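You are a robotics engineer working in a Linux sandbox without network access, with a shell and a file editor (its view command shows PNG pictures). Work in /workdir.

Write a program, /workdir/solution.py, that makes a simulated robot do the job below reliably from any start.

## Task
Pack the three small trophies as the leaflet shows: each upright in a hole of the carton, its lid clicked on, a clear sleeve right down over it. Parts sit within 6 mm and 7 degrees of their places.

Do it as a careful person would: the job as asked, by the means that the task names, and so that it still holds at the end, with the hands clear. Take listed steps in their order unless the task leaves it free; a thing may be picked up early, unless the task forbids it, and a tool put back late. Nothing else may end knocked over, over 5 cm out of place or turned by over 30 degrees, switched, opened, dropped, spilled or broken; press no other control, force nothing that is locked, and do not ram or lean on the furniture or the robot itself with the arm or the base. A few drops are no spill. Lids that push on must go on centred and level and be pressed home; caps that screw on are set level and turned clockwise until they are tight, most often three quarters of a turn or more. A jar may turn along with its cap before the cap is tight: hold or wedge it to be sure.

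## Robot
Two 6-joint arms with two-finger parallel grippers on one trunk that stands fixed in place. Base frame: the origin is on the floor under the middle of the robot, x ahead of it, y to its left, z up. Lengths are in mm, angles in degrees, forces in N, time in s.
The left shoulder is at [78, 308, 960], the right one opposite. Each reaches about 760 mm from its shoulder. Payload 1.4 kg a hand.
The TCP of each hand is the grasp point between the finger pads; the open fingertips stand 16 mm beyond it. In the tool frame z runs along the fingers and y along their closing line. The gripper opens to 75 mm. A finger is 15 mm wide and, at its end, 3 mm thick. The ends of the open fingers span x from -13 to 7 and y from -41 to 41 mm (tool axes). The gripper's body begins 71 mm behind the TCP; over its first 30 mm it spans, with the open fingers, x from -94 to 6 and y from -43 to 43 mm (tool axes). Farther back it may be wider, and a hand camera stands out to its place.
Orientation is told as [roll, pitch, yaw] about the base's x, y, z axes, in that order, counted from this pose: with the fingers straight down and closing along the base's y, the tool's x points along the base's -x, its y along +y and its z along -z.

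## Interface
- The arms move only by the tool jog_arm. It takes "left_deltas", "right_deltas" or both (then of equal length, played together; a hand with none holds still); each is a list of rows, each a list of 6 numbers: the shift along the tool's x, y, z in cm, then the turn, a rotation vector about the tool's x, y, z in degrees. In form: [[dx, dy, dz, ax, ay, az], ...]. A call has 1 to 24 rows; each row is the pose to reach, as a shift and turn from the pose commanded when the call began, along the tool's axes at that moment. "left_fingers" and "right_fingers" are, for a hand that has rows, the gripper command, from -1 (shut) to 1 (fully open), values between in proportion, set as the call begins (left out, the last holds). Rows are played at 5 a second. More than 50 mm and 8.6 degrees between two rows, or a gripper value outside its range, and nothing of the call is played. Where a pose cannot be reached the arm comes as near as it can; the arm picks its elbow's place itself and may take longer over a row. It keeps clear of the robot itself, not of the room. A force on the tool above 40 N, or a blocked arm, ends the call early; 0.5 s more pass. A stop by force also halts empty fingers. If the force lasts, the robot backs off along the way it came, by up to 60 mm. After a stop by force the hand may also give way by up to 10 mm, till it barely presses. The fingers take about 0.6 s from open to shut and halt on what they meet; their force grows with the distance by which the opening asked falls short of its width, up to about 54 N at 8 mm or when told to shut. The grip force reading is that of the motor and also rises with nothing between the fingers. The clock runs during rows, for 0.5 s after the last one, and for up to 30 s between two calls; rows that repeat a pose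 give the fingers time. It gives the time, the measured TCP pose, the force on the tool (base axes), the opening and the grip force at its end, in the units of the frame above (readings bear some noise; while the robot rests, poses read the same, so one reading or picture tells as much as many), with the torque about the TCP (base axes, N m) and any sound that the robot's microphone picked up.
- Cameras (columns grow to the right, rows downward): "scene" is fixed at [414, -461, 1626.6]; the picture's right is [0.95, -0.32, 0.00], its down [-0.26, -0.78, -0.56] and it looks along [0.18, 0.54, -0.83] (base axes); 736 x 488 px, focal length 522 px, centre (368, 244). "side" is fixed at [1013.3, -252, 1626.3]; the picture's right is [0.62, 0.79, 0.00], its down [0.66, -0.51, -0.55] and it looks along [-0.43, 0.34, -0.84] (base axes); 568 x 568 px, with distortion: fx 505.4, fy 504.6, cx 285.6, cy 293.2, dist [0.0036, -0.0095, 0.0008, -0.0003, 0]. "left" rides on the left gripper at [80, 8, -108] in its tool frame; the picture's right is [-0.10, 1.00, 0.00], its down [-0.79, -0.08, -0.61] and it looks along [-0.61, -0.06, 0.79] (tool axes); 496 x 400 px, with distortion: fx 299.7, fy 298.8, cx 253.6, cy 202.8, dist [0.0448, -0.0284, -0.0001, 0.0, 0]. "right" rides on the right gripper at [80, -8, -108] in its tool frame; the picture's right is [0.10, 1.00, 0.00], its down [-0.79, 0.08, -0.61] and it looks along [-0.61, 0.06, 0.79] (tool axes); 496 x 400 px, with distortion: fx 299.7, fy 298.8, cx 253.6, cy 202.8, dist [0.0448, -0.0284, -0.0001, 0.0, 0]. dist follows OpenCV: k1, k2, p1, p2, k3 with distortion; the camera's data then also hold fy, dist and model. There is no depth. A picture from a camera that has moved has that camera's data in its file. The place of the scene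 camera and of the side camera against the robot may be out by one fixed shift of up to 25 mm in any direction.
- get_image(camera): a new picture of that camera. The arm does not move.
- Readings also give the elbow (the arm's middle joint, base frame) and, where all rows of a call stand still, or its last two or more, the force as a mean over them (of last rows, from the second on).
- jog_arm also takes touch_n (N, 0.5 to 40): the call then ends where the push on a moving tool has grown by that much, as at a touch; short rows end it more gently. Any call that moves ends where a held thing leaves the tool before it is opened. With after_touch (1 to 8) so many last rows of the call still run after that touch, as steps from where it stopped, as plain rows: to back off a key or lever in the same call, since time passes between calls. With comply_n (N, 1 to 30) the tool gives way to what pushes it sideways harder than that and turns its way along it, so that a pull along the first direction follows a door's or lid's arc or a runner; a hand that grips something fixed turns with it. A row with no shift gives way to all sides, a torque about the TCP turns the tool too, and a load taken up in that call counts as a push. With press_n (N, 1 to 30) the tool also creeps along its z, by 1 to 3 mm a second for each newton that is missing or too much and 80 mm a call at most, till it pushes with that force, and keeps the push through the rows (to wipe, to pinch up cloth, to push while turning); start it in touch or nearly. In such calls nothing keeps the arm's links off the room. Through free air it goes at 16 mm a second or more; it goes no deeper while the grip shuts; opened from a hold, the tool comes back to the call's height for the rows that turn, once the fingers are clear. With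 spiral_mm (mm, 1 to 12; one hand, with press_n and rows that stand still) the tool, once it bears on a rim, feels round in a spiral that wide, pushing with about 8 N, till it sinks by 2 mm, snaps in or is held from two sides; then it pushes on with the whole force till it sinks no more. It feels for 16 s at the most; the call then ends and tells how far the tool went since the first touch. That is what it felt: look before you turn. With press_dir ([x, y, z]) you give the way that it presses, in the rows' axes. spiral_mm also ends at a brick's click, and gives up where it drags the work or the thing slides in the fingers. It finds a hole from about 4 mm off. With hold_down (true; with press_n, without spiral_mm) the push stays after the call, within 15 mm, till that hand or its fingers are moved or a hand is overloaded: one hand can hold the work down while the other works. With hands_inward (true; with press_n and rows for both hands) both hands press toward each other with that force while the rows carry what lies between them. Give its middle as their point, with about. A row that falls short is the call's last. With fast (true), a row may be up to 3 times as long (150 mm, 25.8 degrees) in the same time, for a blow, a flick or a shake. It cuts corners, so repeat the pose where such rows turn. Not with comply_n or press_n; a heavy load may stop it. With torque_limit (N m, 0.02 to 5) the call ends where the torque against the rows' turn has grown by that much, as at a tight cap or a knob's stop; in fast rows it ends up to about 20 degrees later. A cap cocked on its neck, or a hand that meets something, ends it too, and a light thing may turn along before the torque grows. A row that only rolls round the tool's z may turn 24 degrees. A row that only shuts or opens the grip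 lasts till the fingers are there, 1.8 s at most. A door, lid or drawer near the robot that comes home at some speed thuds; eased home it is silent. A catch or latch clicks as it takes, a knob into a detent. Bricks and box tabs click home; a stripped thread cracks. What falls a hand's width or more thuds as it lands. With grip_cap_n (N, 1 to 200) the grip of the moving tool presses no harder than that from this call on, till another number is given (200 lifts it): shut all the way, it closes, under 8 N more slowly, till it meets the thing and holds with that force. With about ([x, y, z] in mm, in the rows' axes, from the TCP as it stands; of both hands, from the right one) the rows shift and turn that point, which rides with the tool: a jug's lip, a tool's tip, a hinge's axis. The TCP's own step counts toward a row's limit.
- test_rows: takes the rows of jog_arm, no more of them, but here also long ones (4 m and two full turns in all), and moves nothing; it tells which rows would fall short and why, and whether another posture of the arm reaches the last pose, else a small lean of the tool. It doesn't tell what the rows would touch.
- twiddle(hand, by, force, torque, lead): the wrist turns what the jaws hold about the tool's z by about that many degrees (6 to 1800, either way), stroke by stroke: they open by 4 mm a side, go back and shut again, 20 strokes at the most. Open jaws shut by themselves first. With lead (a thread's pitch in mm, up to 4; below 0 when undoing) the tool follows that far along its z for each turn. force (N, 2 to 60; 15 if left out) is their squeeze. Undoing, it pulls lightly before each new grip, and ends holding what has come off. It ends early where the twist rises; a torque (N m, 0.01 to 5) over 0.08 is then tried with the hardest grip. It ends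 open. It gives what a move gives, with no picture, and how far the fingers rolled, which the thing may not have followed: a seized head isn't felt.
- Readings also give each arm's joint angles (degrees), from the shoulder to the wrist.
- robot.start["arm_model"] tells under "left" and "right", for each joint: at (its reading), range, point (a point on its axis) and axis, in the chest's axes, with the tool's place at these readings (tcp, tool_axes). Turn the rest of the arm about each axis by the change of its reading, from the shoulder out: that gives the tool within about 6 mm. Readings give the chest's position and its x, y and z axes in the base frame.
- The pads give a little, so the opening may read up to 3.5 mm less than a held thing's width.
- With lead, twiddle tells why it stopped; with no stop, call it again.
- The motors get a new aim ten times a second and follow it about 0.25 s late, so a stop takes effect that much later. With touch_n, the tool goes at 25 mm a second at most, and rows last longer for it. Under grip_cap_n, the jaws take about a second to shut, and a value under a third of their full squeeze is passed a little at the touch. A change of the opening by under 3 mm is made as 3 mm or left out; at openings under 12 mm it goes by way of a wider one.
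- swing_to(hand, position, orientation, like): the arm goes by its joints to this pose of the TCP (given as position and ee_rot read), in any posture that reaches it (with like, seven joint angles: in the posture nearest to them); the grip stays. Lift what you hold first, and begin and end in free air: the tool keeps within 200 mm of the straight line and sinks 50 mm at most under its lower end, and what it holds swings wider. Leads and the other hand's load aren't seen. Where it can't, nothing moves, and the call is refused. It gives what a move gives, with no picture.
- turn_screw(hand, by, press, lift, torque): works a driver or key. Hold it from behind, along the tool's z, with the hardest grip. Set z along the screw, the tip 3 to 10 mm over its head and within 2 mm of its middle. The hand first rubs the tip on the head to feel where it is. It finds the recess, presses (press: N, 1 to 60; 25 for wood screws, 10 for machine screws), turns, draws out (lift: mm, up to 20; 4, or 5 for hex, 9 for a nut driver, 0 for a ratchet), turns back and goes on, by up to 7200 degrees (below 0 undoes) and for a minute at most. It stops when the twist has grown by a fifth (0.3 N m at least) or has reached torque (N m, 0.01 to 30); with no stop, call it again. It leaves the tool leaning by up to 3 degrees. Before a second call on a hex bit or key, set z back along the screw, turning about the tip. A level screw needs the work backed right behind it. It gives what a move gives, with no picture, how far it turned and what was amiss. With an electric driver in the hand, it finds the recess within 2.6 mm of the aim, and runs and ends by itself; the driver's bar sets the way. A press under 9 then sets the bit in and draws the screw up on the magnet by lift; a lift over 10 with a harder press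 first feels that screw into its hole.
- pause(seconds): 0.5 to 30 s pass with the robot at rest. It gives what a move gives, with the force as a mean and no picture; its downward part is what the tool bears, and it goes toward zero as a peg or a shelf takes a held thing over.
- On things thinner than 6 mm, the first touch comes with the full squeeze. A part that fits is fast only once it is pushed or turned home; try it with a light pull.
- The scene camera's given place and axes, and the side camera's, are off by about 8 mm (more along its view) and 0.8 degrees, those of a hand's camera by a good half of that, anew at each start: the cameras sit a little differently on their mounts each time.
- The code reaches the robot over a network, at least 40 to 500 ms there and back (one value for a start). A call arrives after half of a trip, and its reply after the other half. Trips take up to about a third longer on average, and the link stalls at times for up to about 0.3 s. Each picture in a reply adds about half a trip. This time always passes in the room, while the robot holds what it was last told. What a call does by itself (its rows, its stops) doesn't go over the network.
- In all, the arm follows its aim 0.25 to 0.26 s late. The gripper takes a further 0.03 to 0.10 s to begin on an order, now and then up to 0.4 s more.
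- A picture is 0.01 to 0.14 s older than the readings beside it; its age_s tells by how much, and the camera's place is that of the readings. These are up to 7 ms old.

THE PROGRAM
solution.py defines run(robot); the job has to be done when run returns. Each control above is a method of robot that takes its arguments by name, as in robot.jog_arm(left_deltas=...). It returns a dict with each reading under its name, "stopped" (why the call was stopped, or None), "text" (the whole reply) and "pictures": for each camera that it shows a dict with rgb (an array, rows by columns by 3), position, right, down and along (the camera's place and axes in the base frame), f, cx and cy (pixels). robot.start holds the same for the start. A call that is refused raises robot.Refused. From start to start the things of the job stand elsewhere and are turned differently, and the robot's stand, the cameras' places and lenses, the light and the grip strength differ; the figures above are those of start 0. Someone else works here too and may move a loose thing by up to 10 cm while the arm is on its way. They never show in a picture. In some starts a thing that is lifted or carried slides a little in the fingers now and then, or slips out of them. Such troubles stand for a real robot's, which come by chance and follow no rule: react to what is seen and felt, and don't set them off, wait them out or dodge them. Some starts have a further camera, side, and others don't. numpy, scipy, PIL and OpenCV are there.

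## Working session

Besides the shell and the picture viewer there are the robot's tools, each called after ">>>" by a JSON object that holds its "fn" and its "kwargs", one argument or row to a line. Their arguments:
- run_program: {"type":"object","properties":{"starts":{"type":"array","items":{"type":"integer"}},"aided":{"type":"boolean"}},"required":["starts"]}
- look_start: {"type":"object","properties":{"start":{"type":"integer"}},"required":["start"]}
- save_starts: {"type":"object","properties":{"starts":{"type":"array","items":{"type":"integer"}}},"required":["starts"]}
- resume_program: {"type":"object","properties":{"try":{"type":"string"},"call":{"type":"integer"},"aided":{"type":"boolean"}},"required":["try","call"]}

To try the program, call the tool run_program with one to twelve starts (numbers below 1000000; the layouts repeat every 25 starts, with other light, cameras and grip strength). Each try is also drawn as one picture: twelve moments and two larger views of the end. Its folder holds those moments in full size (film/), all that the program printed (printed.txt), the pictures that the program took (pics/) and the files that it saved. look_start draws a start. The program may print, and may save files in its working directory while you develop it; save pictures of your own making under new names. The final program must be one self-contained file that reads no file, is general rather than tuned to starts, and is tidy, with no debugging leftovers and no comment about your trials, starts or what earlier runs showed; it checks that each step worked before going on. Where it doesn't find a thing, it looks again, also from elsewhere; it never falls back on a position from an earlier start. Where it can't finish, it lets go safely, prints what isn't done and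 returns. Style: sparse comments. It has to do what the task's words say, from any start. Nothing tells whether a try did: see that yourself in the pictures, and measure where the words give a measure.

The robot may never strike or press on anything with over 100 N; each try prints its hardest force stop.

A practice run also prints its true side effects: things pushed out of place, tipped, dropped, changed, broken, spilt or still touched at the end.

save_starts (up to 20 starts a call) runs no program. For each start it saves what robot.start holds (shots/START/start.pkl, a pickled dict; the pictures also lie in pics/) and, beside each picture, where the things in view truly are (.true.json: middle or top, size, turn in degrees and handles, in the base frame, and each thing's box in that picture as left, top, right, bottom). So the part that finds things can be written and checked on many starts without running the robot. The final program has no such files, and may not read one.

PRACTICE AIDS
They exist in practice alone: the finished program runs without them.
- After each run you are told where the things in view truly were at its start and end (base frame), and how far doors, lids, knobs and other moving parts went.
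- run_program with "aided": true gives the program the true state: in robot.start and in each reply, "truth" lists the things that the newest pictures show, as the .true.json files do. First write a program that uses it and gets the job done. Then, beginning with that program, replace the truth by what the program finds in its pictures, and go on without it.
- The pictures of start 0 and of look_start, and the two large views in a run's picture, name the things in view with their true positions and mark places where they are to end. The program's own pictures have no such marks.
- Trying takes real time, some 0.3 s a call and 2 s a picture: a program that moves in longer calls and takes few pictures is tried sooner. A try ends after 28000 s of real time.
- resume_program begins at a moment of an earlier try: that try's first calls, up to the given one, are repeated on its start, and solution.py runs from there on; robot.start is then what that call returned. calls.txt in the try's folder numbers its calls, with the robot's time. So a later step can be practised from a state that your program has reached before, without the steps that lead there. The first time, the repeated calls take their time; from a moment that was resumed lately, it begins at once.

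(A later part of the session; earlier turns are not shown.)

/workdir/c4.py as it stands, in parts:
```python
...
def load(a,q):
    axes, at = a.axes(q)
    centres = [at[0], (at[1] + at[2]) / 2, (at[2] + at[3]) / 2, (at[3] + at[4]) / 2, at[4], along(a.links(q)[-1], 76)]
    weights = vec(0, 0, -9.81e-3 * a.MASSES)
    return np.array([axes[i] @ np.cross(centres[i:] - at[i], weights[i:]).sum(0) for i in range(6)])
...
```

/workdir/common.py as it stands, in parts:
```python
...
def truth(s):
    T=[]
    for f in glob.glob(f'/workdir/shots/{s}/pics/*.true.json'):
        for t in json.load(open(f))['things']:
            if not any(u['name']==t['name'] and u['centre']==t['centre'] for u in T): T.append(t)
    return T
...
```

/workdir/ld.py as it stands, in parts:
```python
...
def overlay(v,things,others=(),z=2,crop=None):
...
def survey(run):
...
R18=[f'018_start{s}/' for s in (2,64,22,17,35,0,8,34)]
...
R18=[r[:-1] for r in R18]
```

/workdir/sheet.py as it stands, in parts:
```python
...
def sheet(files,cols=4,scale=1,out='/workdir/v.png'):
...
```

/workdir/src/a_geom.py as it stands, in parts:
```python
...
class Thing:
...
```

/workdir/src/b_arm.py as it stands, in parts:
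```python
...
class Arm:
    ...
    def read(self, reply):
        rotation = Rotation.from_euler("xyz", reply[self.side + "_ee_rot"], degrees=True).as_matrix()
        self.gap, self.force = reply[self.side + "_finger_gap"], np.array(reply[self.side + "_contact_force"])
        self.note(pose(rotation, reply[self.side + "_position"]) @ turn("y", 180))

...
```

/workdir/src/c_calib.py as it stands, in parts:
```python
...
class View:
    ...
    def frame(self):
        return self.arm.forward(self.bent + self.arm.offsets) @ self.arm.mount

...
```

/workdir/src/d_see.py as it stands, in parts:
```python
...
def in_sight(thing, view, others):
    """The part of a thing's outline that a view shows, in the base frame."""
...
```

```bash
cd /workdir && cat src/d_see.py
```

```text
# ---------------------------------------------------------------- finding things

# What is seen of the turned parts: lower height, its radius, upper height, its radius, colour.
SURFACES = {
    "trophy": [(0, 8.5, 3, 8.5, GOLD), (3, 6.5, 22, 6.5, GOLD), (22, 8, 26, 8, GOLD), (26, 8, 60, 17, None),
               (60, 17, 105, 20, None), (105, 17.4, 149, 20.6, GREEN)],
    "lid": [(0, 18, 4, 18, None), (4, 24, 8, 24, GOLD), (8, 19.5, 11, 19.5, GOLD), (11, 14.5, 14, 14.5, GOLD),
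            (14, 9, 17, 9, GOLD), (17, 4, 21, 4, None), (21, 7, 34, 7, GOLD), (34, 6.5, 38, 2, GOLD)],
    "sleeve": [(0, 34, 160, 34, CLEAR)],
}
SQUARE = np.array([(1, 0, 0), (0, 1, 0), (-1, 0, 0), (0, -1, 0)], float)


def radial(angles):
    return vec(np.cos(np.radians(angles)), np.sin(np.radians(angles)), 0)


def edge(points, tangents, outward, colour):
    return np.hstack([*np.broadcast_arrays(points, tangents, outward), np.full((len(points), 1), colour)])


def ring(centre, radius, colour):
    out = radial(np.linspace(0, 360, int(8 + 1.3 * radius), endpoint=False))
    return edge(centre + radius * out, np.cross(UP, out), out, colour)


def side_of(centre, half, out, colour, spacing, inset, side=1):
    way = np.cross(UP, out)
    reach = np.abs(way) @ half - inset
    return edge(centre + half * out + way * np.linspace(-reach, reach, int(2 * reach / spacing))[:, None], way, side * out, colour)


def outline(kind, eye):
    """The edges of a thing that show from an eye: points, their normals square to the line of sight, colours."""
    edges = []
    if kind == "crate":
        edges = [side_of(52 * UP, vec(142, 107, 0), out, BLUE, 10, 30) for out in SQUARE]
    elif kind == "carton":
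        for out in SQUARE:
            half = vec(123, 42, 0)
            edges.append(side_of(UP * CARTON_TOP * (out @ (eye - half * out) < 0), half, out, BROWN, 12, 5))
            for cell in CELLS:
                behind = out @ (eye - cell) > CELL_HALF
                edges.append(side_of(cell + UP * (CARTON_TOP if behind else CELL_FLOOR), vec(CELL_HALF, CELL_HALF, 0), out, BROWN, 9, 8, -1))
        edges += [ring(cell + 26 * UP, 10.15, BROWN) for cell in CELLS]
    else:
        for z0, r0, z1, r1, colour in (s for s in SURFACES[kind] if s[4] is not None):
            slope = (r1 - r0) / (z1 - z0)
            spread = np.degrees(np.arccos(np.clip((r0 + slope * (eye[2] - z0)) / norm(eye[:2]), -1, 1)))
            heights = np.linspace(0, z1 - z0, 2 + int(2 * (z1 - z0 - 2) ** 0.5))[1:-1, None]
            for out in radial(heading(eye) + np.array([-spread, spread])):
                edges.append(edge(r0 * out + z0 * UP + heights * (UP + slope * out), UP + slope * out, out, colour))
            edges += [ring(z0 * UP, r0, colour), ring(z1 * UP, r1, colour)]
    points, tangents, outward, colours = np.split(np.vstack(edges), [3, 6, 9], 1)
    sight, colours = unit(points - eye), colours[:, 0].astype(int)
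    normals = unit(np.cross(tangents, sight))
    normals *= np.sign((normals * outward).sum(1, keepdims=True))
    if kind == "crate":
        points, shown = points + 8 * normals, normals[:, 2] > -0.3
    elif kind == "carton":
        top = points + sight * ((CARTON_TOP - points[:, 2]) / np.minimum(sight[:, 2], -1e-3))[:, None]
        top[:, 0] -= CELL_PITCH * np.round(points[:, 0] / CELL_PITCH)
        shown = (np.abs(points[:, :2]) > [122, 41]).any(1) | (np.abs(top[:, :2]).max(1) < CELL_HALF + 0.1)
    else:
        profile = np.array([s[:4] for s in SURFACES[kind]], float).reshape(-1, 2)
        rays = (points + 0.3 * normals)[:, None] + sight[:, None] * np.arange(-60, 61, 1.5)[:, None]
        inside = norm(rays[..., :2], axis=-1) < np.interp(rays[..., 2], *profile.T, -1, -1)
        near_rim = (points[:, 2] == profile[-1, 0]) & (eye[2] > profile[-1, 0] + 15) & (kind != "lid") & inside.any(1)
        colours[near_rim] = EDGE
        shown = ~inside.any(1) | near_rim
    return points[shown], normals[shown], colours[shown]


def edge_candidates(view, points, normals, colours, reach):
    """The best few edges across each outline point: their offsets along its normal, and how well they suit it."""
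    smooth = view.layers()[0]
    offsets = np.arange(-reach, reach + 0.01, 0.2 if reach < 6 else 0.4)
    lines = view.project(points[:, None] + normals[:, None] * offsets[:, None])
    across = unit(lines[:, -1] - lines[:, 0])[:, None]
    sideways = across[..., ::-1] * [1, -1]
    inner, outer = (sum(sample(smooth, lines + s * across + t * sideways) for t in (-1.5, 0, 1.5)) / 3 for s in (-0.75, 0.75))
    step = ndimage.gaussian_filter1d(norm(outer - inner, axis=-1), 1.2)
    suits = np.full(step.shape, 0.7)
    for colour in set(colours) - {EDGE}:
        own, layer = colours == colour, view.colour(colour)
        depths = (-2, -5) if colour == GREEN else (-2.2,)
        within = np.max([sample(layer, lines[own] + d * across[own]) for d in depths], 0)
        suits[own] = np.clip((0.6 if colour == CLEAR else 0.2) + 1.5 * (within - sample(layer, lines[own] + 2.2 * across[own])), 0.05, 1)
    merit = suits * step ** 2 / (step ** 2 + (5 + 0.02 * (inner + outer).mean(-1)) ** 2) * sample(view.layers()[2], lines)
    merit[:, 1:-1] *= (step[:, 1:-1] > step[:, :-2]) & (step[:, 1:-1] >= step[:, 2:])
    best = 1 + np.argsort(-merit[:, 1:-1], 1)[:, :4]
    return offsets[best], np.take_along_axis(merit, best, 1)


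def hidden(eye, points, things, arm, q, gap):
    """Which points lie behind one of the things or an arm."""
    rays = points[..., None, :] + (eye - points)[..., None, :] * np.linspace(0.12, 0.97, 26)[:, None] ** 2
    blocked = arm.distance(rays, q, gap) < 4
    for thing in things:
        near = norm(rays - thing.middle, axis=-1) < (85 if thing.kind in SHAPES else 200)
        if thing.kind != "sleeve" and near.any():
            blocked[near] |= thing.distance(rays[near]) < 0.5
    return blocked.any(-1)


def in_sight(thing, view, others):
    """The part of a thing's outline that a view shows, in the base frame."""
    eye = view.frame[:3, 3]
    points, normals, colours = outline(thing.kind, place(inv(thing.frame), eye)[0])
    points, normals = place(thing.frame, points), normals @ thing.frame[:3, :3].T
    shown = sample(view.layers()[2], view.project(points)) > 0.99
    if shown.any():
        shown[shown] = ~hidden(eye, points[shown], [t for t in others if t is not thing], *view.other)
    return points[shown], normals[shown], colours[shown]


def roam(thing, views, prior, others):
    """Draws frames round the expected one and closes in on those that have the thing's colours just within its outline."""
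    expected, pivot, spread = prior
    tests = []
    for view in views:
        points, normals, colours = in_sight(thing, view, others)
        for colour in set(colours) - {EDGE}:
            own = colours == colour
            spots = np.vstack([points[own] + depth * normals[own] for depth in (-5, -1.5, 1.5, 5)])
            tests.append((view, view.colour(colour) * view.layers()[2], spots, np.repeat([1, 1, -1, -1], own.sum())))
    draw, mean, scatter = np.random.default_rng(0), np.zeros(6), np.diag(np.square(spread))
    for count in (500, 300, 200, 150, 100):
        steps = draw.multivariate_normal(mean, scatter, count)
        moves = pivot @ from_step(steps) @ inv(pivot)
        score = sum(sample(layer, view.pixels(place(inv(view.frame) @ moves, spots))) @ signs for view, layer, spots, signs in tests)
        best = steps[np.argsort(((steps / spread) ** 2).sum(1) - score)[:15]]
        mean, scatter = best[:4].mean(0), np.cov(best.T) + np.diag(np.square(spread)) / 400
    thing.frame = pivot @ from_step(mean) @ inv(pivot) @ expected


def fit(things, views, priors, others, reach, starts=1):
    """Moves things till their outlines lie on edges of the pictures, and rates each match.

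    A prior is the expected frame, a pivot frame and the spread of the shift and turn about that pivot.
    Every view but the first may be off by a small shift of its own.
    """
    spread = np.concatenate([p[2] for p in priors] + [np.full(3, 0.01)] + [np.full(3, 1.2)] * (len(views) - 1))
    state, rows = np.zeros(len(spread)), []
    for k, (thing, (expected, pivot, _)) in enumerate(zip(things, priors)):
        state[6 * k:6 * k + 6] = to_step(inv(pivot) @ thing.frame @ inv(expected) @ pivot)
        centre = (thing.frame @ inv(expected) @ pivot)[:3, 3]
        thing.match = thing.seen = 0
        for j, view in enumerate(views):
            points, normals, colours = in_sight(thing, view, others)
            if len(points) > 5:
                slopes = np.zeros((len(points), len(spread)))
                slopes[:, 6 * k:6 * k + 6] = np.hstack([normals @ pivot[:3, :3], np.radians(np.cross(points - centre, normals)) @ pivot[:3, :3]])
                slopes[:, 6 * len(things) + 3 * j:][:, :3] = normals
                noise = np.hypot(0.4, norm(points - view.frame[:3, 3], axis=1) / 400)
                rows.append((slopes, noise, np.full(len(points), k), *edge_candidates(view, points, normals, colours, reach)))
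    if not rows:
        return
    slopes, noise, owner, offsets, merits = (np.concatenate(column) for column in zip(*rows))
    guesses = np.random.default_rng(0).normal(size=(starts, len(spread))) * spread
    guesses *= np.minimum(1, np.linspace(0, 0.7 * reach, starts) / np.sqrt(np.mean((guesses @ slopes.T) ** 2, 1)))[:, None]
    stray, share = 0.15, 0.3
    for blur in reach * np.array([0.2, 0.2, 0.14, 0.1, 0.07, 0.05, 0.03, 0, 0, 0]):
        variance = noise ** 2 + blur ** 2
        likely = merits * np.exp(-(offsets - (guesses @ slopes.T)[..., None]) ** 2 / (2 * variance[:, None]))
        weights = share * likely / ((stray + likely.sum(-1)) * variance)[..., None]
        system = slopes.T * weights.sum(-1)[:, None] @ slopes + np.diag(spread ** -2)
        guesses = np.linalg.solve(system, ((weights * offsets).sum(-1) @ slopes - state / spread ** 2)[..., None])[..., 0]
    best = (share * np.log(stray + likely.max(-1)).sum(1) - (((state + guesses) / spread) ** 2).sum(1) / 2).argmax()
    for k, (thing, (expected, pivot, _)) in enumerate(zip(things, priors)):
        thing.frame = pivot @ from_step((state + guesses[best])[6 * k:6 * k + 6]) @ inv(pivot) @ expected
        thing.seen = (owner == k).sum()
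        thing.match = likely[best, owner == k].max(-1).sum() / (thing.seen + 5)


def probes(kind):
    """Groups of points at which a colour speaks for a thing (positive weight) or against it."""
    round_ = radial(np.arange(0, 360, 20))
    if kind == "crate":
        rim = np.vstack([side_of(52 * UP, vec(138, 103, 0), out, BLUE, 30, 20)[:, :3] for out in SQUARE])
        return [(rim, BLUE, 1), (rim * [1.2, 1.26, 1], BLUE, -1)]
    if kind == "carton":
        walls = np.vstack([vec(*grid(np.linspace(-110, 110, 8), [-40.5, 40.5]), 34), vec(*grid(np.linspace(-121.5, 121.5, 4), [-25, 0, 25]), 34)])
        floors = (CELLS[:, None] + 24 * round_[::3] + 34 * UP).reshape(-1, 3)
        return [(walls, BROWN, 1), (floors, BROWN, -1)]
    if kind == "trophy":
        return [(vec(0, 0, [112, 122, 132, 142, 146]), GREEN, 0.5), (vec(0, 0, [2, 8, 16, 25, 35, 45, 60, 100]), GOLD, 0.5)]
    if kind == "lid":
        return [(r * round_ + 9 * UP, colour, weight) for colour in (GOLD, EDGE) for r, weight in ((15, 0.5), (36, -0.5))]
    return [(r * round_ + z * UP, EDGE, weight) for z in (2, SLEEVE_HEIGHT - 2) for r, weight in ((24, -0.4), (33.5, 0.8), (43, -0.4))]


def search(kind, views, stances, others, count):
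    """The likeliest frames of a thing on the table, given the heights and turns that it may rest in."""
    corner, cell, size = np.array([60.0, -700.0, 0.0]), 3.0, (300, 500)
    height, width = views[0].rgb.shape[:2]
    pixels, weights = vec(np.arange(4, width, 8), np.arange(4, height, 8)[:, None]), []
    for view in views:
        steepness = np.maximum(-view.rays(pixels)[..., 2], 0)
        ground = view.on_plane(pixels[steepness > 0.4], Thing(kind, stances[0]).middle[2])
        steepness[steepness > 0.4] *= ~hidden(view.frame[:3, 3], ground, others, *view.other)
        weights.append(view.layers()[2] * cv2.resize(np.float32(ramp(steepness, 0.4, 1) ** 2), (width, height)))

    @functools.cache
    def plan(colour, level):
        total = 0
        for view, weight in zip(views, weights):
            warp = view.lens @ (inv(view.frame) @ shift(*corner + level * UP))[:3, [0, 1, 3]] * [cell, cell, 1]
            layer = cv2.merge([cv2.blur(view.colour(colour), (3, 3)) * weight, weight])
            total += cv2.warpPerspective(layer, warp, size, flags=cv2.INTER_LINEAR | cv2.WARP_INVERSE_MAP) * (view.frame[2, 3] > level + 30)
        return total[..., 0] / (total[..., 1] + 0.05)

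    best, which = np.zeros(size[::-1], np.float32), np.zeros(size[::-1], int)
    for i, stance in enumerate(stances):
        score = 0
        for points, colour, weight in probes(kind):
            for x, y, z in np.round(place(stance, points) / [cell, cell, 5]).astype(int):
                score += np.float32(weight / len(points)) * np.roll(plan(colour, 5 * z), (-y, -x), (0, 1))
        which[score > best] = i
        best = np.maximum(best, score)
    peaks = np.argwhere((best == ndimage.maximum_filter(best, 15)) & (best > 0.1))
    return [(shift(corner[0] + cell * x, corner[1] + cell * y) @ stances[which[y, x]], best[y, x]) for y, x in sorted(peaks, key=lambda p: -best[p[0], p[1]])[:count]]


def resting(thing, slide, rise=1.5, tilt=1.0):
    """The prior of a thing that may have slid about on what it rests on."""
    return thing.frame, shift(*thing.middle if lean(thing.frame) > 20 else thing.frame[:3, 3]), [slide, slide, rise, tilt, tilt, slide / 2]


def locate(thing, views, prior, others, reach=8):
    roam(thing, views, prior, others)
    fit([thing], views, [prior], others, reach, 20)
    fit([thing], views, [prior], others, 4)
    return thing.match
```

```bash
cd /workdir && cat src/e_plan.py
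```

```text
# ---------------------------------------------------------------- planning

def grip(height, tilt, azimuth=0.0, depth=0.0):
    """The tool in a part's frame: on its axis, closing across it, tilted away from pointing down it."""
    return shift(z=height) @ turn("z", azimuth) @ turn("y", 180 - np.asarray(tilt)) @ shift(z=depth)


def holds(height, tilts, depth):
    return vec(height, np.r_[tilts, -np.array(tilts)[np.array(tilts) > 0]], depth)


# Ways to hold a part, as rows of height, tilt and depth: to set it in its place, and merely to carry it.
SETTING_HOLDS = {"trophy": holds(141, range(0, 91, 5), -2), "lid": holds(32, range(0, 66, 3), -8), "sleeve": holds(143, range(0, 91, 5), 0)}
CARRYING_HOLDS = {"trophy": np.vstack([holds(139, range(40, 141, 5), -3), holds(13, range(50, 141, 5), -10)]),
                  "lid": np.zeros((0, 3)), "sleeve": holds(80, range(45, 136, 10), 0)}
APPROACH_GAP = {"trophy": 60.0, "lid": 32.0, "sleeve": OPEN}
UNEXPLORED = 925.0


class Space:
    """What stands where, and how the arms get round it."""

    def __init__(self, arms):
        self.arms, self.things, self.table, self.carton, self.crate = arms, [], None, None, None
        self.random = np.random.default_rng(0)

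    def other(self, arm):
        return self.arms[arm is self.arms[0]]

    def all(self, kind):
        return [t for t in self.things if t.kind == kind]

    def distance(self, points, skip=()):
        """Distance to the table, the robot's stand, the things and the unexplored space round them."""
        if self.crate is None:
            return points[..., 2] - UNEXPLORED
        x, y, z = np.moveaxis(place(inv(self.crate.frame), points), -1, 0)
        out = np.minimum.reduce([z, outside(points[..., 0] - 135, points[..., 2] - 905),
                                 outside(points[..., 0] - 110, np.abs(points[..., 1]) - 130),
                                 outside(440 - np.abs(x - 275), z - 75), outside(x - 340, 165 + 0.25 * z - y, z - 270)])
        for thing in self.things:
            if thing not in skip:
                near = norm(points - thing.middle, axis=-1) < (170 if thing.kind in SHAPES else 280)
                out[near] = np.minimum(out[near], thing.distance(points[near]))
        return out

    def clearance(self, arm, q, gap=None, load=None, skip=(), alone=False):
        """The least distance of an arm and its load (thing, hold) from all else, for a stack of postures."""
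        thing, hold = load or (arm.held, arm.hold)
        points, radii = arm.balls(q, arm.gap if gap is None else gap, place(hold, thing.skin()) if thing else np.zeros((0, 3)))
        distance = self.distance(points, [thing, *skip])
        if not alone:
            distance = np.minimum(distance, self.other(arm).distance(points))
        return (distance - radii).min(-1)

    def route(self, arm, goal, gap=None, margin=22.0):
        """Postures that lead to the goal; the margin shrinks toward ends that lie close to something."""
        ends = np.array([arm.q, goal])
        marks = vec([0, 87, -44, 0], 0, [0, -117, -166, 100])
        tight, at = self.clearance(arm, ends, gap), place(arm.forward(ends), marks)

        def free(q):
            away = norm(place(arm.forward(q), marks)[:, None] - at, axis=-1).max(-1)
            return self.clearance(arm, q, gap) > np.minimum((tight - 2 + 0.15 * away).min(1), margin)

        def joined(a, b):
            return free(np.linspace(a, b, 7)[1:-1]).all() and free(np.linspace(a, b, int(np.abs(a - b).sum() / 2.5) + 3)).all()

        if joined(*ends):
            return [goal]
        tools = arm.forward(ends)
        back, up = grid([0, 40, 90], [0, 40, 90, 160])
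        vias = [arm.inverse(shift(z=up) @ tool @ shift(z=-back)) for tool in tools]
        blend = ends[0] + self.random.random((240, 1)) * (ends[1] - ends[0])
        vias = np.vstack(vias + [blend + self.random.random((240, 1)) * self.random.normal([0, -35, 0, 0, 0, 0], [25, 20, 30, 40, 15, 15], (240, 6))])
        vias = vias[arm.room(vias) > 0]
        vias = vias[free(vias)]
        lengths = norm((vias[:, None] - ends) * [1, 1, 1, 0.6, 0.5, 0.3], axis=-1)
        reached = [[], []]
        for via in vias[np.argsort(lengths.sum(1))][:90]:
            sees = [joined(end, via) for end in ends]
            if all(sees):
                return [via, goal]
            for k in np.flatnonzero(sees):
                reached[k].append(via)
                for partner in reached[1 - k][-3:]:
                    if joined(via, partner):
                        return [partner, via, goal] if k else [via, partner, goal]
        if margin > 10:
            return self.route(arm, goal, gap, 8.0)
        raise Trouble(f"no free way for the {arm.side} arm")

    def travel(self, arm, goal, gap=None):
        arm.follow(self.route(arm, goal, None if gap is None else max(gap, arm.gap)), 0.7 if arm.held else 1.0, gap)

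    def park(self, arm):
        rest = np.array([-12, -15, 95, 60, 90, 0.0])
        if np.abs(arm.q - rest).max() > 3:
            self.travel(arm, rest)

    def viewpoint(self, view, points, distance, elevation, unlike=(), skip=(), busy=None):
        """A posture from which the view's camera shows the points, and from another side than the eyes `unlike`.

        `busy` are postures that the other arm is about to take.
        """
        arm, other, centre = view.arm, self.other(view.arm), points.mean(0)
        azimuth, rise, far, roll, up, aside = self.random.uniform([0, 12, -0.3, 0, -10, -22], [360, 85, 0.7, 360, 26, 22], (25000, 6)).T
        cameras = shift(*centre) @ grip(0, rise - 90, azimuth, -distance * np.exp(far)) @ turn("z", roll) @ turn("x", -up) @ turn("y", aside)
        q = arm.inverse(cameras @ inv(arm.mount))
        able = arm.room(q) > 5
        cost = (3 * np.abs(far) + np.abs(rise - elevation) / 30 + norm(q - arm.q, axis=1) / 200)[able]
        cameras, q = cameras[able], q[able]
        if len(q) == 0:
            return None
        cost += 8 * (1 - sample(view.free(12), view.pixels(place(inv(cameras), points))).mean(1))
        for eye in unlike:
            cost += 2.5 * (unit(cameras[:, :3, 3] - centre) @ unit(eye - centre)) ** 4
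        order = np.argsort(cost)[:300]
        busy, found = [other.q] if busy is None else busy, []
        for i in order[self.clearance(arm, q[order], OPEN) > 28][:50]:
            balls, radii = arm.balls(q[i], OPEN)
            if all((other.distance(balls, b, OPEN) - radii).min() > 35 for b in busy):
                blocked = hidden(cameras[i, :3, 3], points, [t for t in self.things if t not in skip], other, busy[0], other.gap)
                found.append((cost[i] + 8 * blocked.mean(), i))
        return q[min(found)[1]] if found else None

    def rate(self, arm, thing, frame, rows, lift):
        """For each hold on a part at this frame: its cost (infinite if it can't be done) and the best tool pose."""
        height, tilt, depth = rows.T[..., None]
        level = shift(*frame[:3, 3]) @ turn("z", heading(frame[:3, 2])) @ turn("y", lean(frame))
        tools = level @ grip(height, tilt, np.arange(0, 360, 5), depth)
        q, raised = arm.inverse(tools), arm.inverse(shift(z=lift) @ tools)
        room = np.minimum(arm.room(q), arm.room(raised))
        roll = np.abs(tools[..., 2, 1])
        able = (room > -7) & (roll < 0.45)
        cost = np.full(able.shape, np.inf)
        if able.any():
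            clear = self.clearance(arm, q[able], APPROACH_GAP[thing.kind], (None, None), [thing], alone=True)
            cost[able] = np.where(clear > 0.5, 12 / (np.abs(clear) + 2), np.inf) + np.exp(-room[able] / 10) + 8 * roll[able]
        best = cost.argmin(1)
        return cost.min(1), tools[np.arange(len(rows)), best]

    def meeting(self, thing, giver, given, given_cost, taker, taken, taken_cost):
        """Draws poses at which one hand can take a part from the other; returns the giver's hold and both tools."""
        draw, count, found = self.random, 60000, []
        mine, theirs = (draw.choice(len(c), count, p=np.exp(2 * (c.min() - c)) / np.exp(2 * (c.min() - c)).sum()) for c in (given_cost, taken_cost))
        spots = place(self.crate.frame, draw.uniform([-80, -60, 110], [420, 130, 300], (count, 3)))
        frames = pose(position=spots) @ turn("z", draw.uniform(0, 360, count)) @ turn("y", draw.uniform(10, 130, count)) @ shift(z=-100)
        gives = frames @ turn("z", draw.uniform(0, 360, count)) @ given[mine]
        takes = frames @ turn("z", draw.uniform(0, 360, count)) @ taken[theirs]
        room = np.minimum(giver.room(giver.inverse(gives)), taker.room(taker.inverse(takes)))
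        cost = given_cost[mine] + taken_cost[theirs] + 2 * np.exp(-room / 15) + (spots[:, 2] - self.table) / 200
        cost[(room < 5) | (np.abs(given[mine, 2, 3] - taken[theirs, 2, 3]) < 40)] = np.inf
        gap = APPROACH_GAP[thing.kind]
        for i in np.argsort(cost)[:min(150, np.isfinite(cost).sum())]:
            giving, taking = giver.inverse(gives[i] @ shift(z=[0, -45])), taker.inverse(takes[i] @ shift(z=[0, -45]))
            if min(giver.room(giving).min(), taker.room(taking).min()) < 0:
                continue
            points, radii = taker.balls(taking, gap)
            apart = min((giver.distance(points, q, gap) - radii).min() for q in giving)
            if apart > 10 and min(self.clearance(giver, giving, gap, (thing, inv(given[mine[i]])), alone=True).min(),
                                  self.clearance(taker, taking, gap, (None, None), [thing], alone=True).min()) > 18:
                found.append((cost[i] + 25 / apart, i))
        if found:
            i = min(found)[1]
            return mine[i], gives[i], takes[i]
```

```bash
cd /workdir && cat dev.py ld.py t2.py t3.py exp.py build.sh lg.sh
```

```text
# ---- dev harness
import pickle, sys, time, traceback
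np.set_printoptions(suppress=True, precision=2, linewidth=200)
class Rec:
    def __init__(s, robot):
        s.r = robot; s.start = robot.start; s.Refused = robot.Refused; s.log = [robot.start]; s.last = robot.start
    def __getattr__(s, n):
        def f(**k):
            r = getattr(s.r, n)(**k); r['call'] = (n, dict(k)); s.log.append(r); s.last = r
            if n == 'get_image': r['tag'] = ''; print(f'  #{len(s.log)-1} pic', k['camera'])
            else:
                sd = 'right' if 'right_deltas' in k else 'left'
                ex = {a: b for a, b in r.items() if a not in s.start and 'allow' not in a and 'mean force' not in a and a not in ('call', 'truth')}
                print(f'  #{len(s.log)-1} t={r["clock"]}', sd[0], len(k.get(sd + '_deltas', [])), {a: (np.round(b, 2).tolist()) for a, b in k.items() if 'deltas' not in a} or '', 'p', r[sd + '_position'], 'F', r[sd + '_contact_force'], 'gap', r[sd + '_finger_gap'], r[sd + '_finger_force'], r['stopped'] or '', ex or '')
            sys.stdout.flush()
            return r
        return f
def harness(body):
    def run(robot):
        out = sys.stdout; sys.stdout = open('log.txt', 'w'); rb = Rec(robot)
        try: body(rb)
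        except Exception: traceback.print_exc(file=sys.stdout); traceback.print_exc(file=out)
        finally: pickle.dump(rb.log, open('log.pkl', 'wb')); sys.stdout.flush(); sys.stdout = out
    return run
import pickle,time,types,glob,sys
for f in sorted(glob.glob('/workdir/src/[a-z]_*.py')): exec(compile(open(f).read(),f,'exec'))
np.set_printoptions(suppress=True,precision=2,linewidth=220)
from sheet import sheet
def loadlog(run): return pickle.load(open(glob.glob(f'/workdir/runs/{run}*/log.pkl')[0],'rb'))
def track(run,side):
    log=loadlog(run); a=Arm(types.SimpleNamespace(start=log[0]),side); T=a.forward(a.aim)
    for i,r in enumerate(log[1:],1):
        n,k=r['call']
        if 'clock' not in r: continue
        a.read(r)
        if side+'_deltas' in k: T=T@from_step(np.array(k[side+'_deltas'][-1])*[10,10,10,1,1,1])
        elif n!='pause': continue
        ax,at=a.axes(a.motor); p=a.forward(a.motor)[:3,3]
        tau=(ax*(np.cross((p-at)/1000,r[side+'_contact_force'])+r[side+'_wrist_torque'])).sum(1)
        yield i,r,a.inverse(T),a.motor,tau
exec(open('/workdir/aid.py').read())
def views(run,first=None,cal=True):
    log=loadlog(run); s=int(glob.glob(f'/workdir/runs/{run}*')[0].split('start')[1]); rb=types.SimpleNamespace(start=log[0],last=log[0]); W,L,R=setup(rb,s); V=[]
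    for i,r in enumerate(log):
        if 'clock' in r:
            for a in W.arms: a.read(r)
        if 'tag' in r:
            c=list(r['pictures'])[0]; k=c=='right'; v=View(r['pictures'][c],W.arms[k],W.arms[1-k]); v.i=i; v.truth=r.get('truth'); V.append(v)
    return W,V
def overlay(v,things,others=(),z=2,crop=None):
    im=cv2.resize((255*(v.rgb[...,::-1]/255.)**.75).astype(np.uint8),None,fx=z,fy=z,interpolation=cv2.INTER_CUBIC); U=[]
    for t in things:
        eye=v.frame[:3,3]; p,n,c=outline(t.kind,place(inv(t.frame),eye)[0]); p=place(t.frame,p); u=v.project(p)
        ok=(sample(v.layers()[2],u)>.99)&~hidden(eye,p,[o for o in others if o is not t],*v.other)
        for a in u[ok]: cv2.circle(im,tuple(((a+.5)*z*16-8).astype(int)),16,(0,0,255),-1,cv2.LINE_AA,4); U.append(a)
    if crop and U:
        U=np.array(U); c=(U.max(0)+U.min(0))/2*z; h=(np.ptp(U,axis=0).max()/2+10)*z; k=crop/2/h
        im=cv2.warpAffine(im,np.array([[k,0,crop/2-k*c[0]],[0,k,crop/2-k*c[1]]]),(crop,crop))
    elif crop: return None
    return im
import os
def survey(run):
    log=loadlog(run); rb=types.SimpleNamespace(start=log[0],last=log[0]); A=[Arm(rb,'left'),Arm(rb,'right')]; V=[]
    for i,r in enumerate(log):
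        if 'clock' in r:
            for a in A: a.read(r)
        if 'tag' in r:
            c=list(r['pictures'])[0]; k=c=='right'; v=View(r['pictures'][c],A[k],A[1-k]); v.i=i; V.append(v)
    f=f'/tmp/cal_{run}.pkl'
    if not os.path.exists(f):
        C=Calibration(A)
        for a in A: C.measure_fingers(a,[v for v in V[:12] if v.arm is a])
        for v in V[:22]: C.add(v)
        C.solve([60,30,12,6,3,2,1.5,1.5]); pickle.dump([np.r_[a.offsets,a.mount_error,a.base_error] for a in A],open(f,'wb'))
    for a,o in zip(A,pickle.load(open(f,'rb'))): a.correct(o)
    W=Space(A); W.rb=rb; W.d=np.zeros(3); return W,V
R18=[f'018_start{s}/' for s in (2,64,22,17,35,0,8,34)]
def loadlog(run): return pickle.load(open(glob.glob(f'/workdir/runs/{run}'+('' if 'start' in run else '*')+'/log.pkl')[0],'rb'))
R18=[r[:-1] for r in R18]
exec(open('ld.py').read())
for run in R18:
    W,V=survey(run); sync(W); T=W.things; t0=time.time(); out=[]
    z,y=grid(np.arange(700,790,10),np.arange(-180,0,4))
    for f,sc in search('crate',V[:14],shift(z=z)@turn('z',y),[],3):
        cr=Thing('crate',f); locate(cr,V[:14],resting(cr,10,10,.3),[],20)
        if locate(cr,V,resting(cr,10,10,.3),[],10)>.6: break
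    z,y=grid(cr.frame[2,3]+np.array([-5,5]),np.arange(-180,0,2))
    f2,sc2=search('carton',V,shift(z=z)@turn('z',y),[cr],1)[0]; ca=Thing('carton',f2); locate(ca,V[12:],resting(ca,5,8,1),[cr])
    d=ca.frame[:3,3]-W.carton.frame[:3,3]; tz=ca.frame[2,3]
    print(run,'crate',cr.frame[:3,3]-d-W.crate.frame[:3,3],np.r_[sc,cr.match],'carton',d,np.r_[sc2,ca.match],ca.frame[:2,2]*57.3,round(time.time()-t0,1)); out=[cr,ca]
    for kind,st,n in (('trophy',shift(z=tz+30)@turn('z',np.arange(0,360,3))@turn('y',85.5)@turn('z',180)@shift(z=-128),4),('lid',shift(z=[tz+4]),5),('sleeve',shift(z=[tz+4]),12)):
        L=[]
        for f,sc in search(kind,V,st,[cr,ca],n):
            t=Thing(kind,f); locate(t,V[12:],resting(t,10,3,2 if kind=='trophy' else .5),[cr,ca],8)
            u=min(W.all(kind),key=lambda u:norm(u.middle+d-t.middle)); e=t.middle-u.middle-d
            L.append(f'{sc:.2f} {t.match:.2f} {t.seen} '+(str(e.round(1)) if norm(e)<40 else 'X'))
            if norm(e)<40: out.append(t)
        print('  ',kind,' | '.join(L),round(time.time()-t0,1))
    pickle.dump([(t.kind,t.frame) for t in out],open(f'/tmp/th_{run}.pkl','wb'))
exec(open('ld.py').read())
ims=[]
for run in R18[1:3]:
    W,V=survey(run); T=[Thing(*t) for t in pickle.load(open(f'/tmp/th_{run}.pkl','rb'))]
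    for v in V[12:14]+V[21:]:
        ims.append(overlay(v,[t for t in T if t.kind=='trophy'],T,3,640))
sheet([i for i in ims if i is not None],3)
SWEEP = np.array([(-28, 0, 100, 60, 105, -20), (-5, 18, 85, 72, 75, 40), (15, -14, 100, 58, 90, 0), (32, 24, 76, 70, 110, -50), (48, 14, 84, 46, 80, 20)], float)
def body(rb):
    A = [Arm(rb,'left'), Arm(rb,'right')]; W = Space(A); W.rb = rb; C = Calibration(A)
    def pic(a):
        v = View(rb.get_image(camera=a.side)['pictures'][a.side], a, W.other(a)); C.add(v); a.view = v; return v
    for a in A: W.park(a)
    for a in A:
        V = []
        for q in SWEEP: W.travel(a, q, OPEN); V.append(pic(a))
        W.park(a); V.append(pic(a)); C.measure_fingers(a, V)
    print(C.solve([60,30,12,6,3,2]), [(a.offsets, a.mount_error) for a in A], len(C.finger_edges))
    W.d = np.array([-8,0,-5.]); last = rb.last; rb.last = rb.start; sync(W)
    c, k = W.carton.frame, W.crate.frame
    groups = [place(k, vec(*grid([-100,0,100],[-70,0,70],[25]))), place(c, vec(*grid([-110,0,110],[-40,40],[30]))), place(k, vec(*grid([500,600],[-100,0,100],[15,150])))]
    eyes = [[],[],[]]
    for a, order in zip(A, ([0,0,1,1,2],[2,2,1,1,0])):
        for g in order:
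            q = W.viewpoint(a.view, groups[g], 270, 65, eyes[g], W.things)
            if q is None: print('none'); continue
            W.travel(a, q); eyes[g].append(pic(a).frame[:3,3]); print(g, q, norm(eyes[g][-1] - groups[g].mean(0)))
        W.park(a)
    print(C.solve([12,6,3,2,1.5,1.5]), [(a.offsets, a.mount_error) for a in A])
run = harness(body)
#!/bin/bash
cd /workdir; cat src/[a-z]_*.py "$@" > solution.py; python3 -m py_compile solution.py
#!/bin/bash
cat /workdir/runs/$1*/log.txt | sed "s/'left_fingers'/f/;s/'right_fingers'/f/;s/'grip_cap_n'/cap/;s/  */ /g" | grep -v ' pic ' | cut -c1-${2:-220}
```

```bash
cd /workdir && cat aid.py common.py sheet.py; ls runs; ls /tmp/*.pkl
```

```text
CAL = pickle.load(open('/workdir/cal2.pkl','rb'))
def setup(rb, s):
    A = [Arm(rb,'left'), Arm(rb,'right')]
    for a,(o,m) in zip(A, CAL[s]): a.offsets, a.mount_error = o, m
    W = Space(A); W.rb = rb; W.d = np.array({13:(-8.4,2,-7.5),3:(-6.5,0,-11),24:(-17,3.5,-7)}[s],float); sync(W); return W, A[0], A[1]
KIND = {'three-cell carton':'carton','small crate':'crate','small trophy':'trophy','small lid':'lid','clear sleeve':'sleeve'}
def sync(W):
    for t in W.rb.last['truth']:
        k = KIND.get(t['name'])
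        if not k: continue
        c = np.array(t['centre']) + W.d
        old = [u for u in W.all(k) if norm(along(u.frame,t['size'][2]/2)-c) < (40 if k in SHAPES else 200)]
        f = shift(*c) @ turn('z', t['yaw'] + ((188 if t['centre'][1]>380 else 172) if k=='trophy' else 0)) @ turn('y', t['tilt']) @ shift(z=-t['size'][2]/2)
        if k=='trophy' and t['tilt']>70: f = shift(z=-5.5) @ f
        if old: old[0].frame = f
        else: W.things.append(Thing(k, f))
    W.carton = W.all('carton')[0]; W.crate = W.all('crate')[0]; W.table = W.carton.frame[2,3]
def show(W, *kinds):
    print('TRUTH', [(KIND[t['name']][:2], *[int(v) for v in t['centre']], int(t['yaw']), t['tilt']) for t in W.rb.last['truth'] if KIND.get(t['name']) in kinds and (t['centre'][2] > 772 or 'carton' in t['name'])])
def at(p, pitch, yaw=0): return shift(*p) @ grip(0, pitch, yaw)
def go(W, a, T, gap=None, back=35, skip=()):
    q = a.inverse(T); c = W.clearance(a, q[None], gap, skip=skip)[0]
    print('go', q, 'room', a.room(q), 'clear', c)
    if c < -3: raise Trouble('goal collides')
    W.travel(a, a.inverse(T @ shift(z=-back)), gap); a.glide(T); a.settle(T); print('  err', to_step(inv(T) @ a.tool))
def G(rows): return grip(rows[:,0], rows[:,1], 0, rows[:,2])
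def push(a, F, point, q0):
    ax, at_ = a.axes(a.q); return q0 + np.degrees((ax * np.cross((point - at_) / 1000, F)).sum(1) / [80,80,80,10,10,10])
def seat(W, a, th, goal, lift):
    T = goal @ turn('z', np.arange(0, 360, 5)) @ inv(a.hold); q = a.inverse(T)
    sc = np.minimum(np.minimum(a.room(q), a.room(a.inverse(shift(z=lift) @ T))), 30) + np.minimum(W.clearance(a, q, APPROACH_GAP[th.kind], (None, None), [th]), 30) - abs(q[:,4]-90)*.1 - abs(q[:,5])*.05
    return T[sc.argmax()]
def resume(rb, run):
    print(list(rb.start)); log = pickle.load(open(f'/workdir/runs/{run}/log.pkl','rb')); now = rb.start; rb.start = rb.last = log[0]
    W, L, R = setup(rb, int(run.split('start')[1])); rb.last = now; rb.log = log
    for a in W.arms: a.read(now); a.aim = a.motor.copy()
    return W, L, R
import json,pickle,glob,numpy as np,cv2
def truth(s):
    T=[]
    for f in glob.glob(f'/workdir/shots/{s}/pics/*.true.json'):
        for t in json.load(open(f))['things']:
            if not any(u['name']==t['name'] and u['centre']==t['centre'] for u in T): T.append(t)
    return T
def start(s): return pickle.load(open(f'/workdir/shots/{s}/start.pkl','rb'))
import sys,cv2,numpy as np,glob,os
def sheet(files,cols=4,scale=1,out='/workdir/v.png'):
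    ims=[]
    for f in files:
        im=cv2.imread(f) if isinstance(f,str) else f
        if scale!=1: im=cv2.resize(im,None,fx=scale,fy=scale,interpolation=cv2.INTER_CUBIC if scale>1 else cv2.INTER_AREA)
        if isinstance(f,str): cv2.putText(im,os.path.basename(f),(3,14),0,0.5,(0,0,255),1)
        ims.append(im)
    h=max(i.shape[0] for i in ims); w=max(i.shape[1] for i in ims)
    cols=min(cols,len(ims)); rows=-(-len(ims)//cols)
    S=np.zeros((rows*h,cols*w,3),np.uint8)
    for k,i in enumerate(ims): S[k//cols*h:k//cols*h+i.shape[0],k%cols*w:k%cols*w+i.shape[1]]=i
    cv2.imwrite(out,S)
if __name__=='__main__': sheet(sys.argv[3:],int(sys.argv[1]),float(sys.argv[2]))
003_start3
007_start13
007_start24
007_start3
008_start24
009_start13
010_start13
011_start13
012_start13
013_start13
014_start13
015_start13
016_start13
017_start13
018_start0
018_start17
018_start2
018_start22
018_start34
018_start35
018_start64
018_start8
/tmp/H.pkl
/tmp/ba.pkl
/tmp/cal_018_start0.pkl
/tmp/cal_018_start17.pkl
/tmp/cal_018_start2.pkl
/tmp/cal_018_start22.pkl
/tmp/cal_018_start34.pkl
/tmp/cal_018_start35.pkl
/tmp/cal_018_start64.pkl
/tmp/cal_018_start8.pkl
/tmp/th_018_start0.pkl
/tmp/th_018_start17.pkl
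/tmp/th_018_start2.pkl
/tmp/th_018_start22.pkl
/tmp/th_018_start34.pkl
/tmp/th_018_start35.pkl
/tmp/th_018_start64.pkl
/tmp/th_018_start8.pkl
```

View /workdir/start0/pics/000_scene.png

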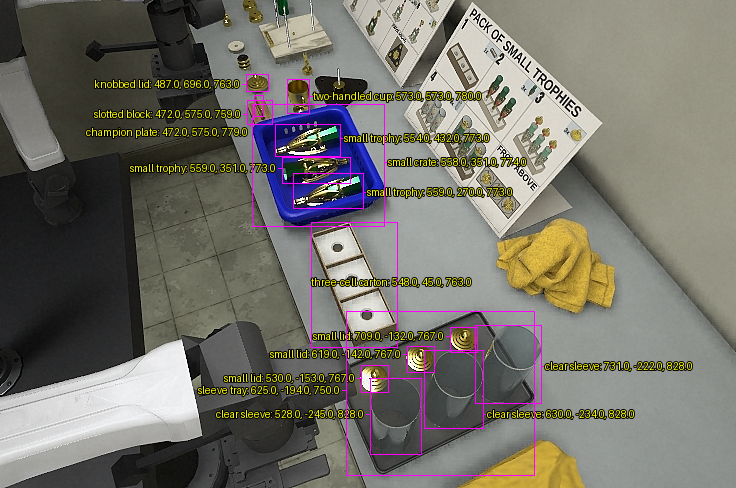

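```bash
cd /workdir && cat > t4.py <<'EOF'
exec(open('ld.py').read())
ims=[]
for run in (R18[3],R18[5]):
    W,V=survey(run); T=[Thing(*t) for t in pickle.load(open(f'/tmp/th_{run}.pkl','rb'))]
    ca=T[1]
    vs=sorted(V[12:],key=lambda v:-len(in_sight(ca,v,[T[0]])[0])/norm(v.frame[:3,3]-ca.middle))[:2]
    for v in vs: ims.append(overlay(v,[ca],T[:1],4,900))
sheet(ims,2)
EOF
python3 t4.py; python3 -c "
from common import *
for t in truth(0): print(t['name'],t['centre'],t['size'],t.get('yaw'),t.get('tilt'))"
```

```text
three-cell carton [548.0, 45.0, 763.0] [246.0, 84.0, 38.0] -86.0 0
small trophy [554.0, 432.0, 773.0] [55.0, 58.0, 149.0] 173.0 85
clear sleeve [528.0, -245.0, 828.0] [73.0, 73.0, 160.0] -83.0 0
small trophy [559.0, 351.0, 773.0] [55.0, 58.0, 149.0] 10.0 85
clear sleeve [630.0, -234.0, 828.0] [73.0, 73.0, 160.0] -83.0 0
small trophy [559.0, 270.0, 773.0] [55.0, 58.0, 149.0] -170.0 85
clear sleeve [731.0, -222.0, 828.0] [73.0, 73.0, 160.0] -83.0 0
small lid [530.0, -153.0, 767.0] [48.0, 48.0, 38.0] -83.0 0
small lid [619.0, -142.0, 767.0] [48.0, 48.0, 38.0] -83.0 0
small lid [709.0, -132.0, 767.0] [48.0, 48.0, 38.0] -83.0 0
champion plate [472.0, 575.0, 779.0] [56.0, 3.0, 30.0] -85.0 0
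slotted block [472.0, 575.0, 759.0] [80.0, 45.0, 29.0] -85.0 0
small crate [558.0, 351.0, 774.0] [300.0, 230.0, 60.0] -88.0 0
two-handled cup [573.0, 573.0, 780.0] [91.0, 54.0, 72.0] -85.0 0
sleeve tray [625.0, -194.0, 750.0] [190.0, 300.0, 12.0] -83.0 0
knobbed lid [487.0, 696.0, 763.0] [56.0, 56.0, 38.0] -85.0 0
```

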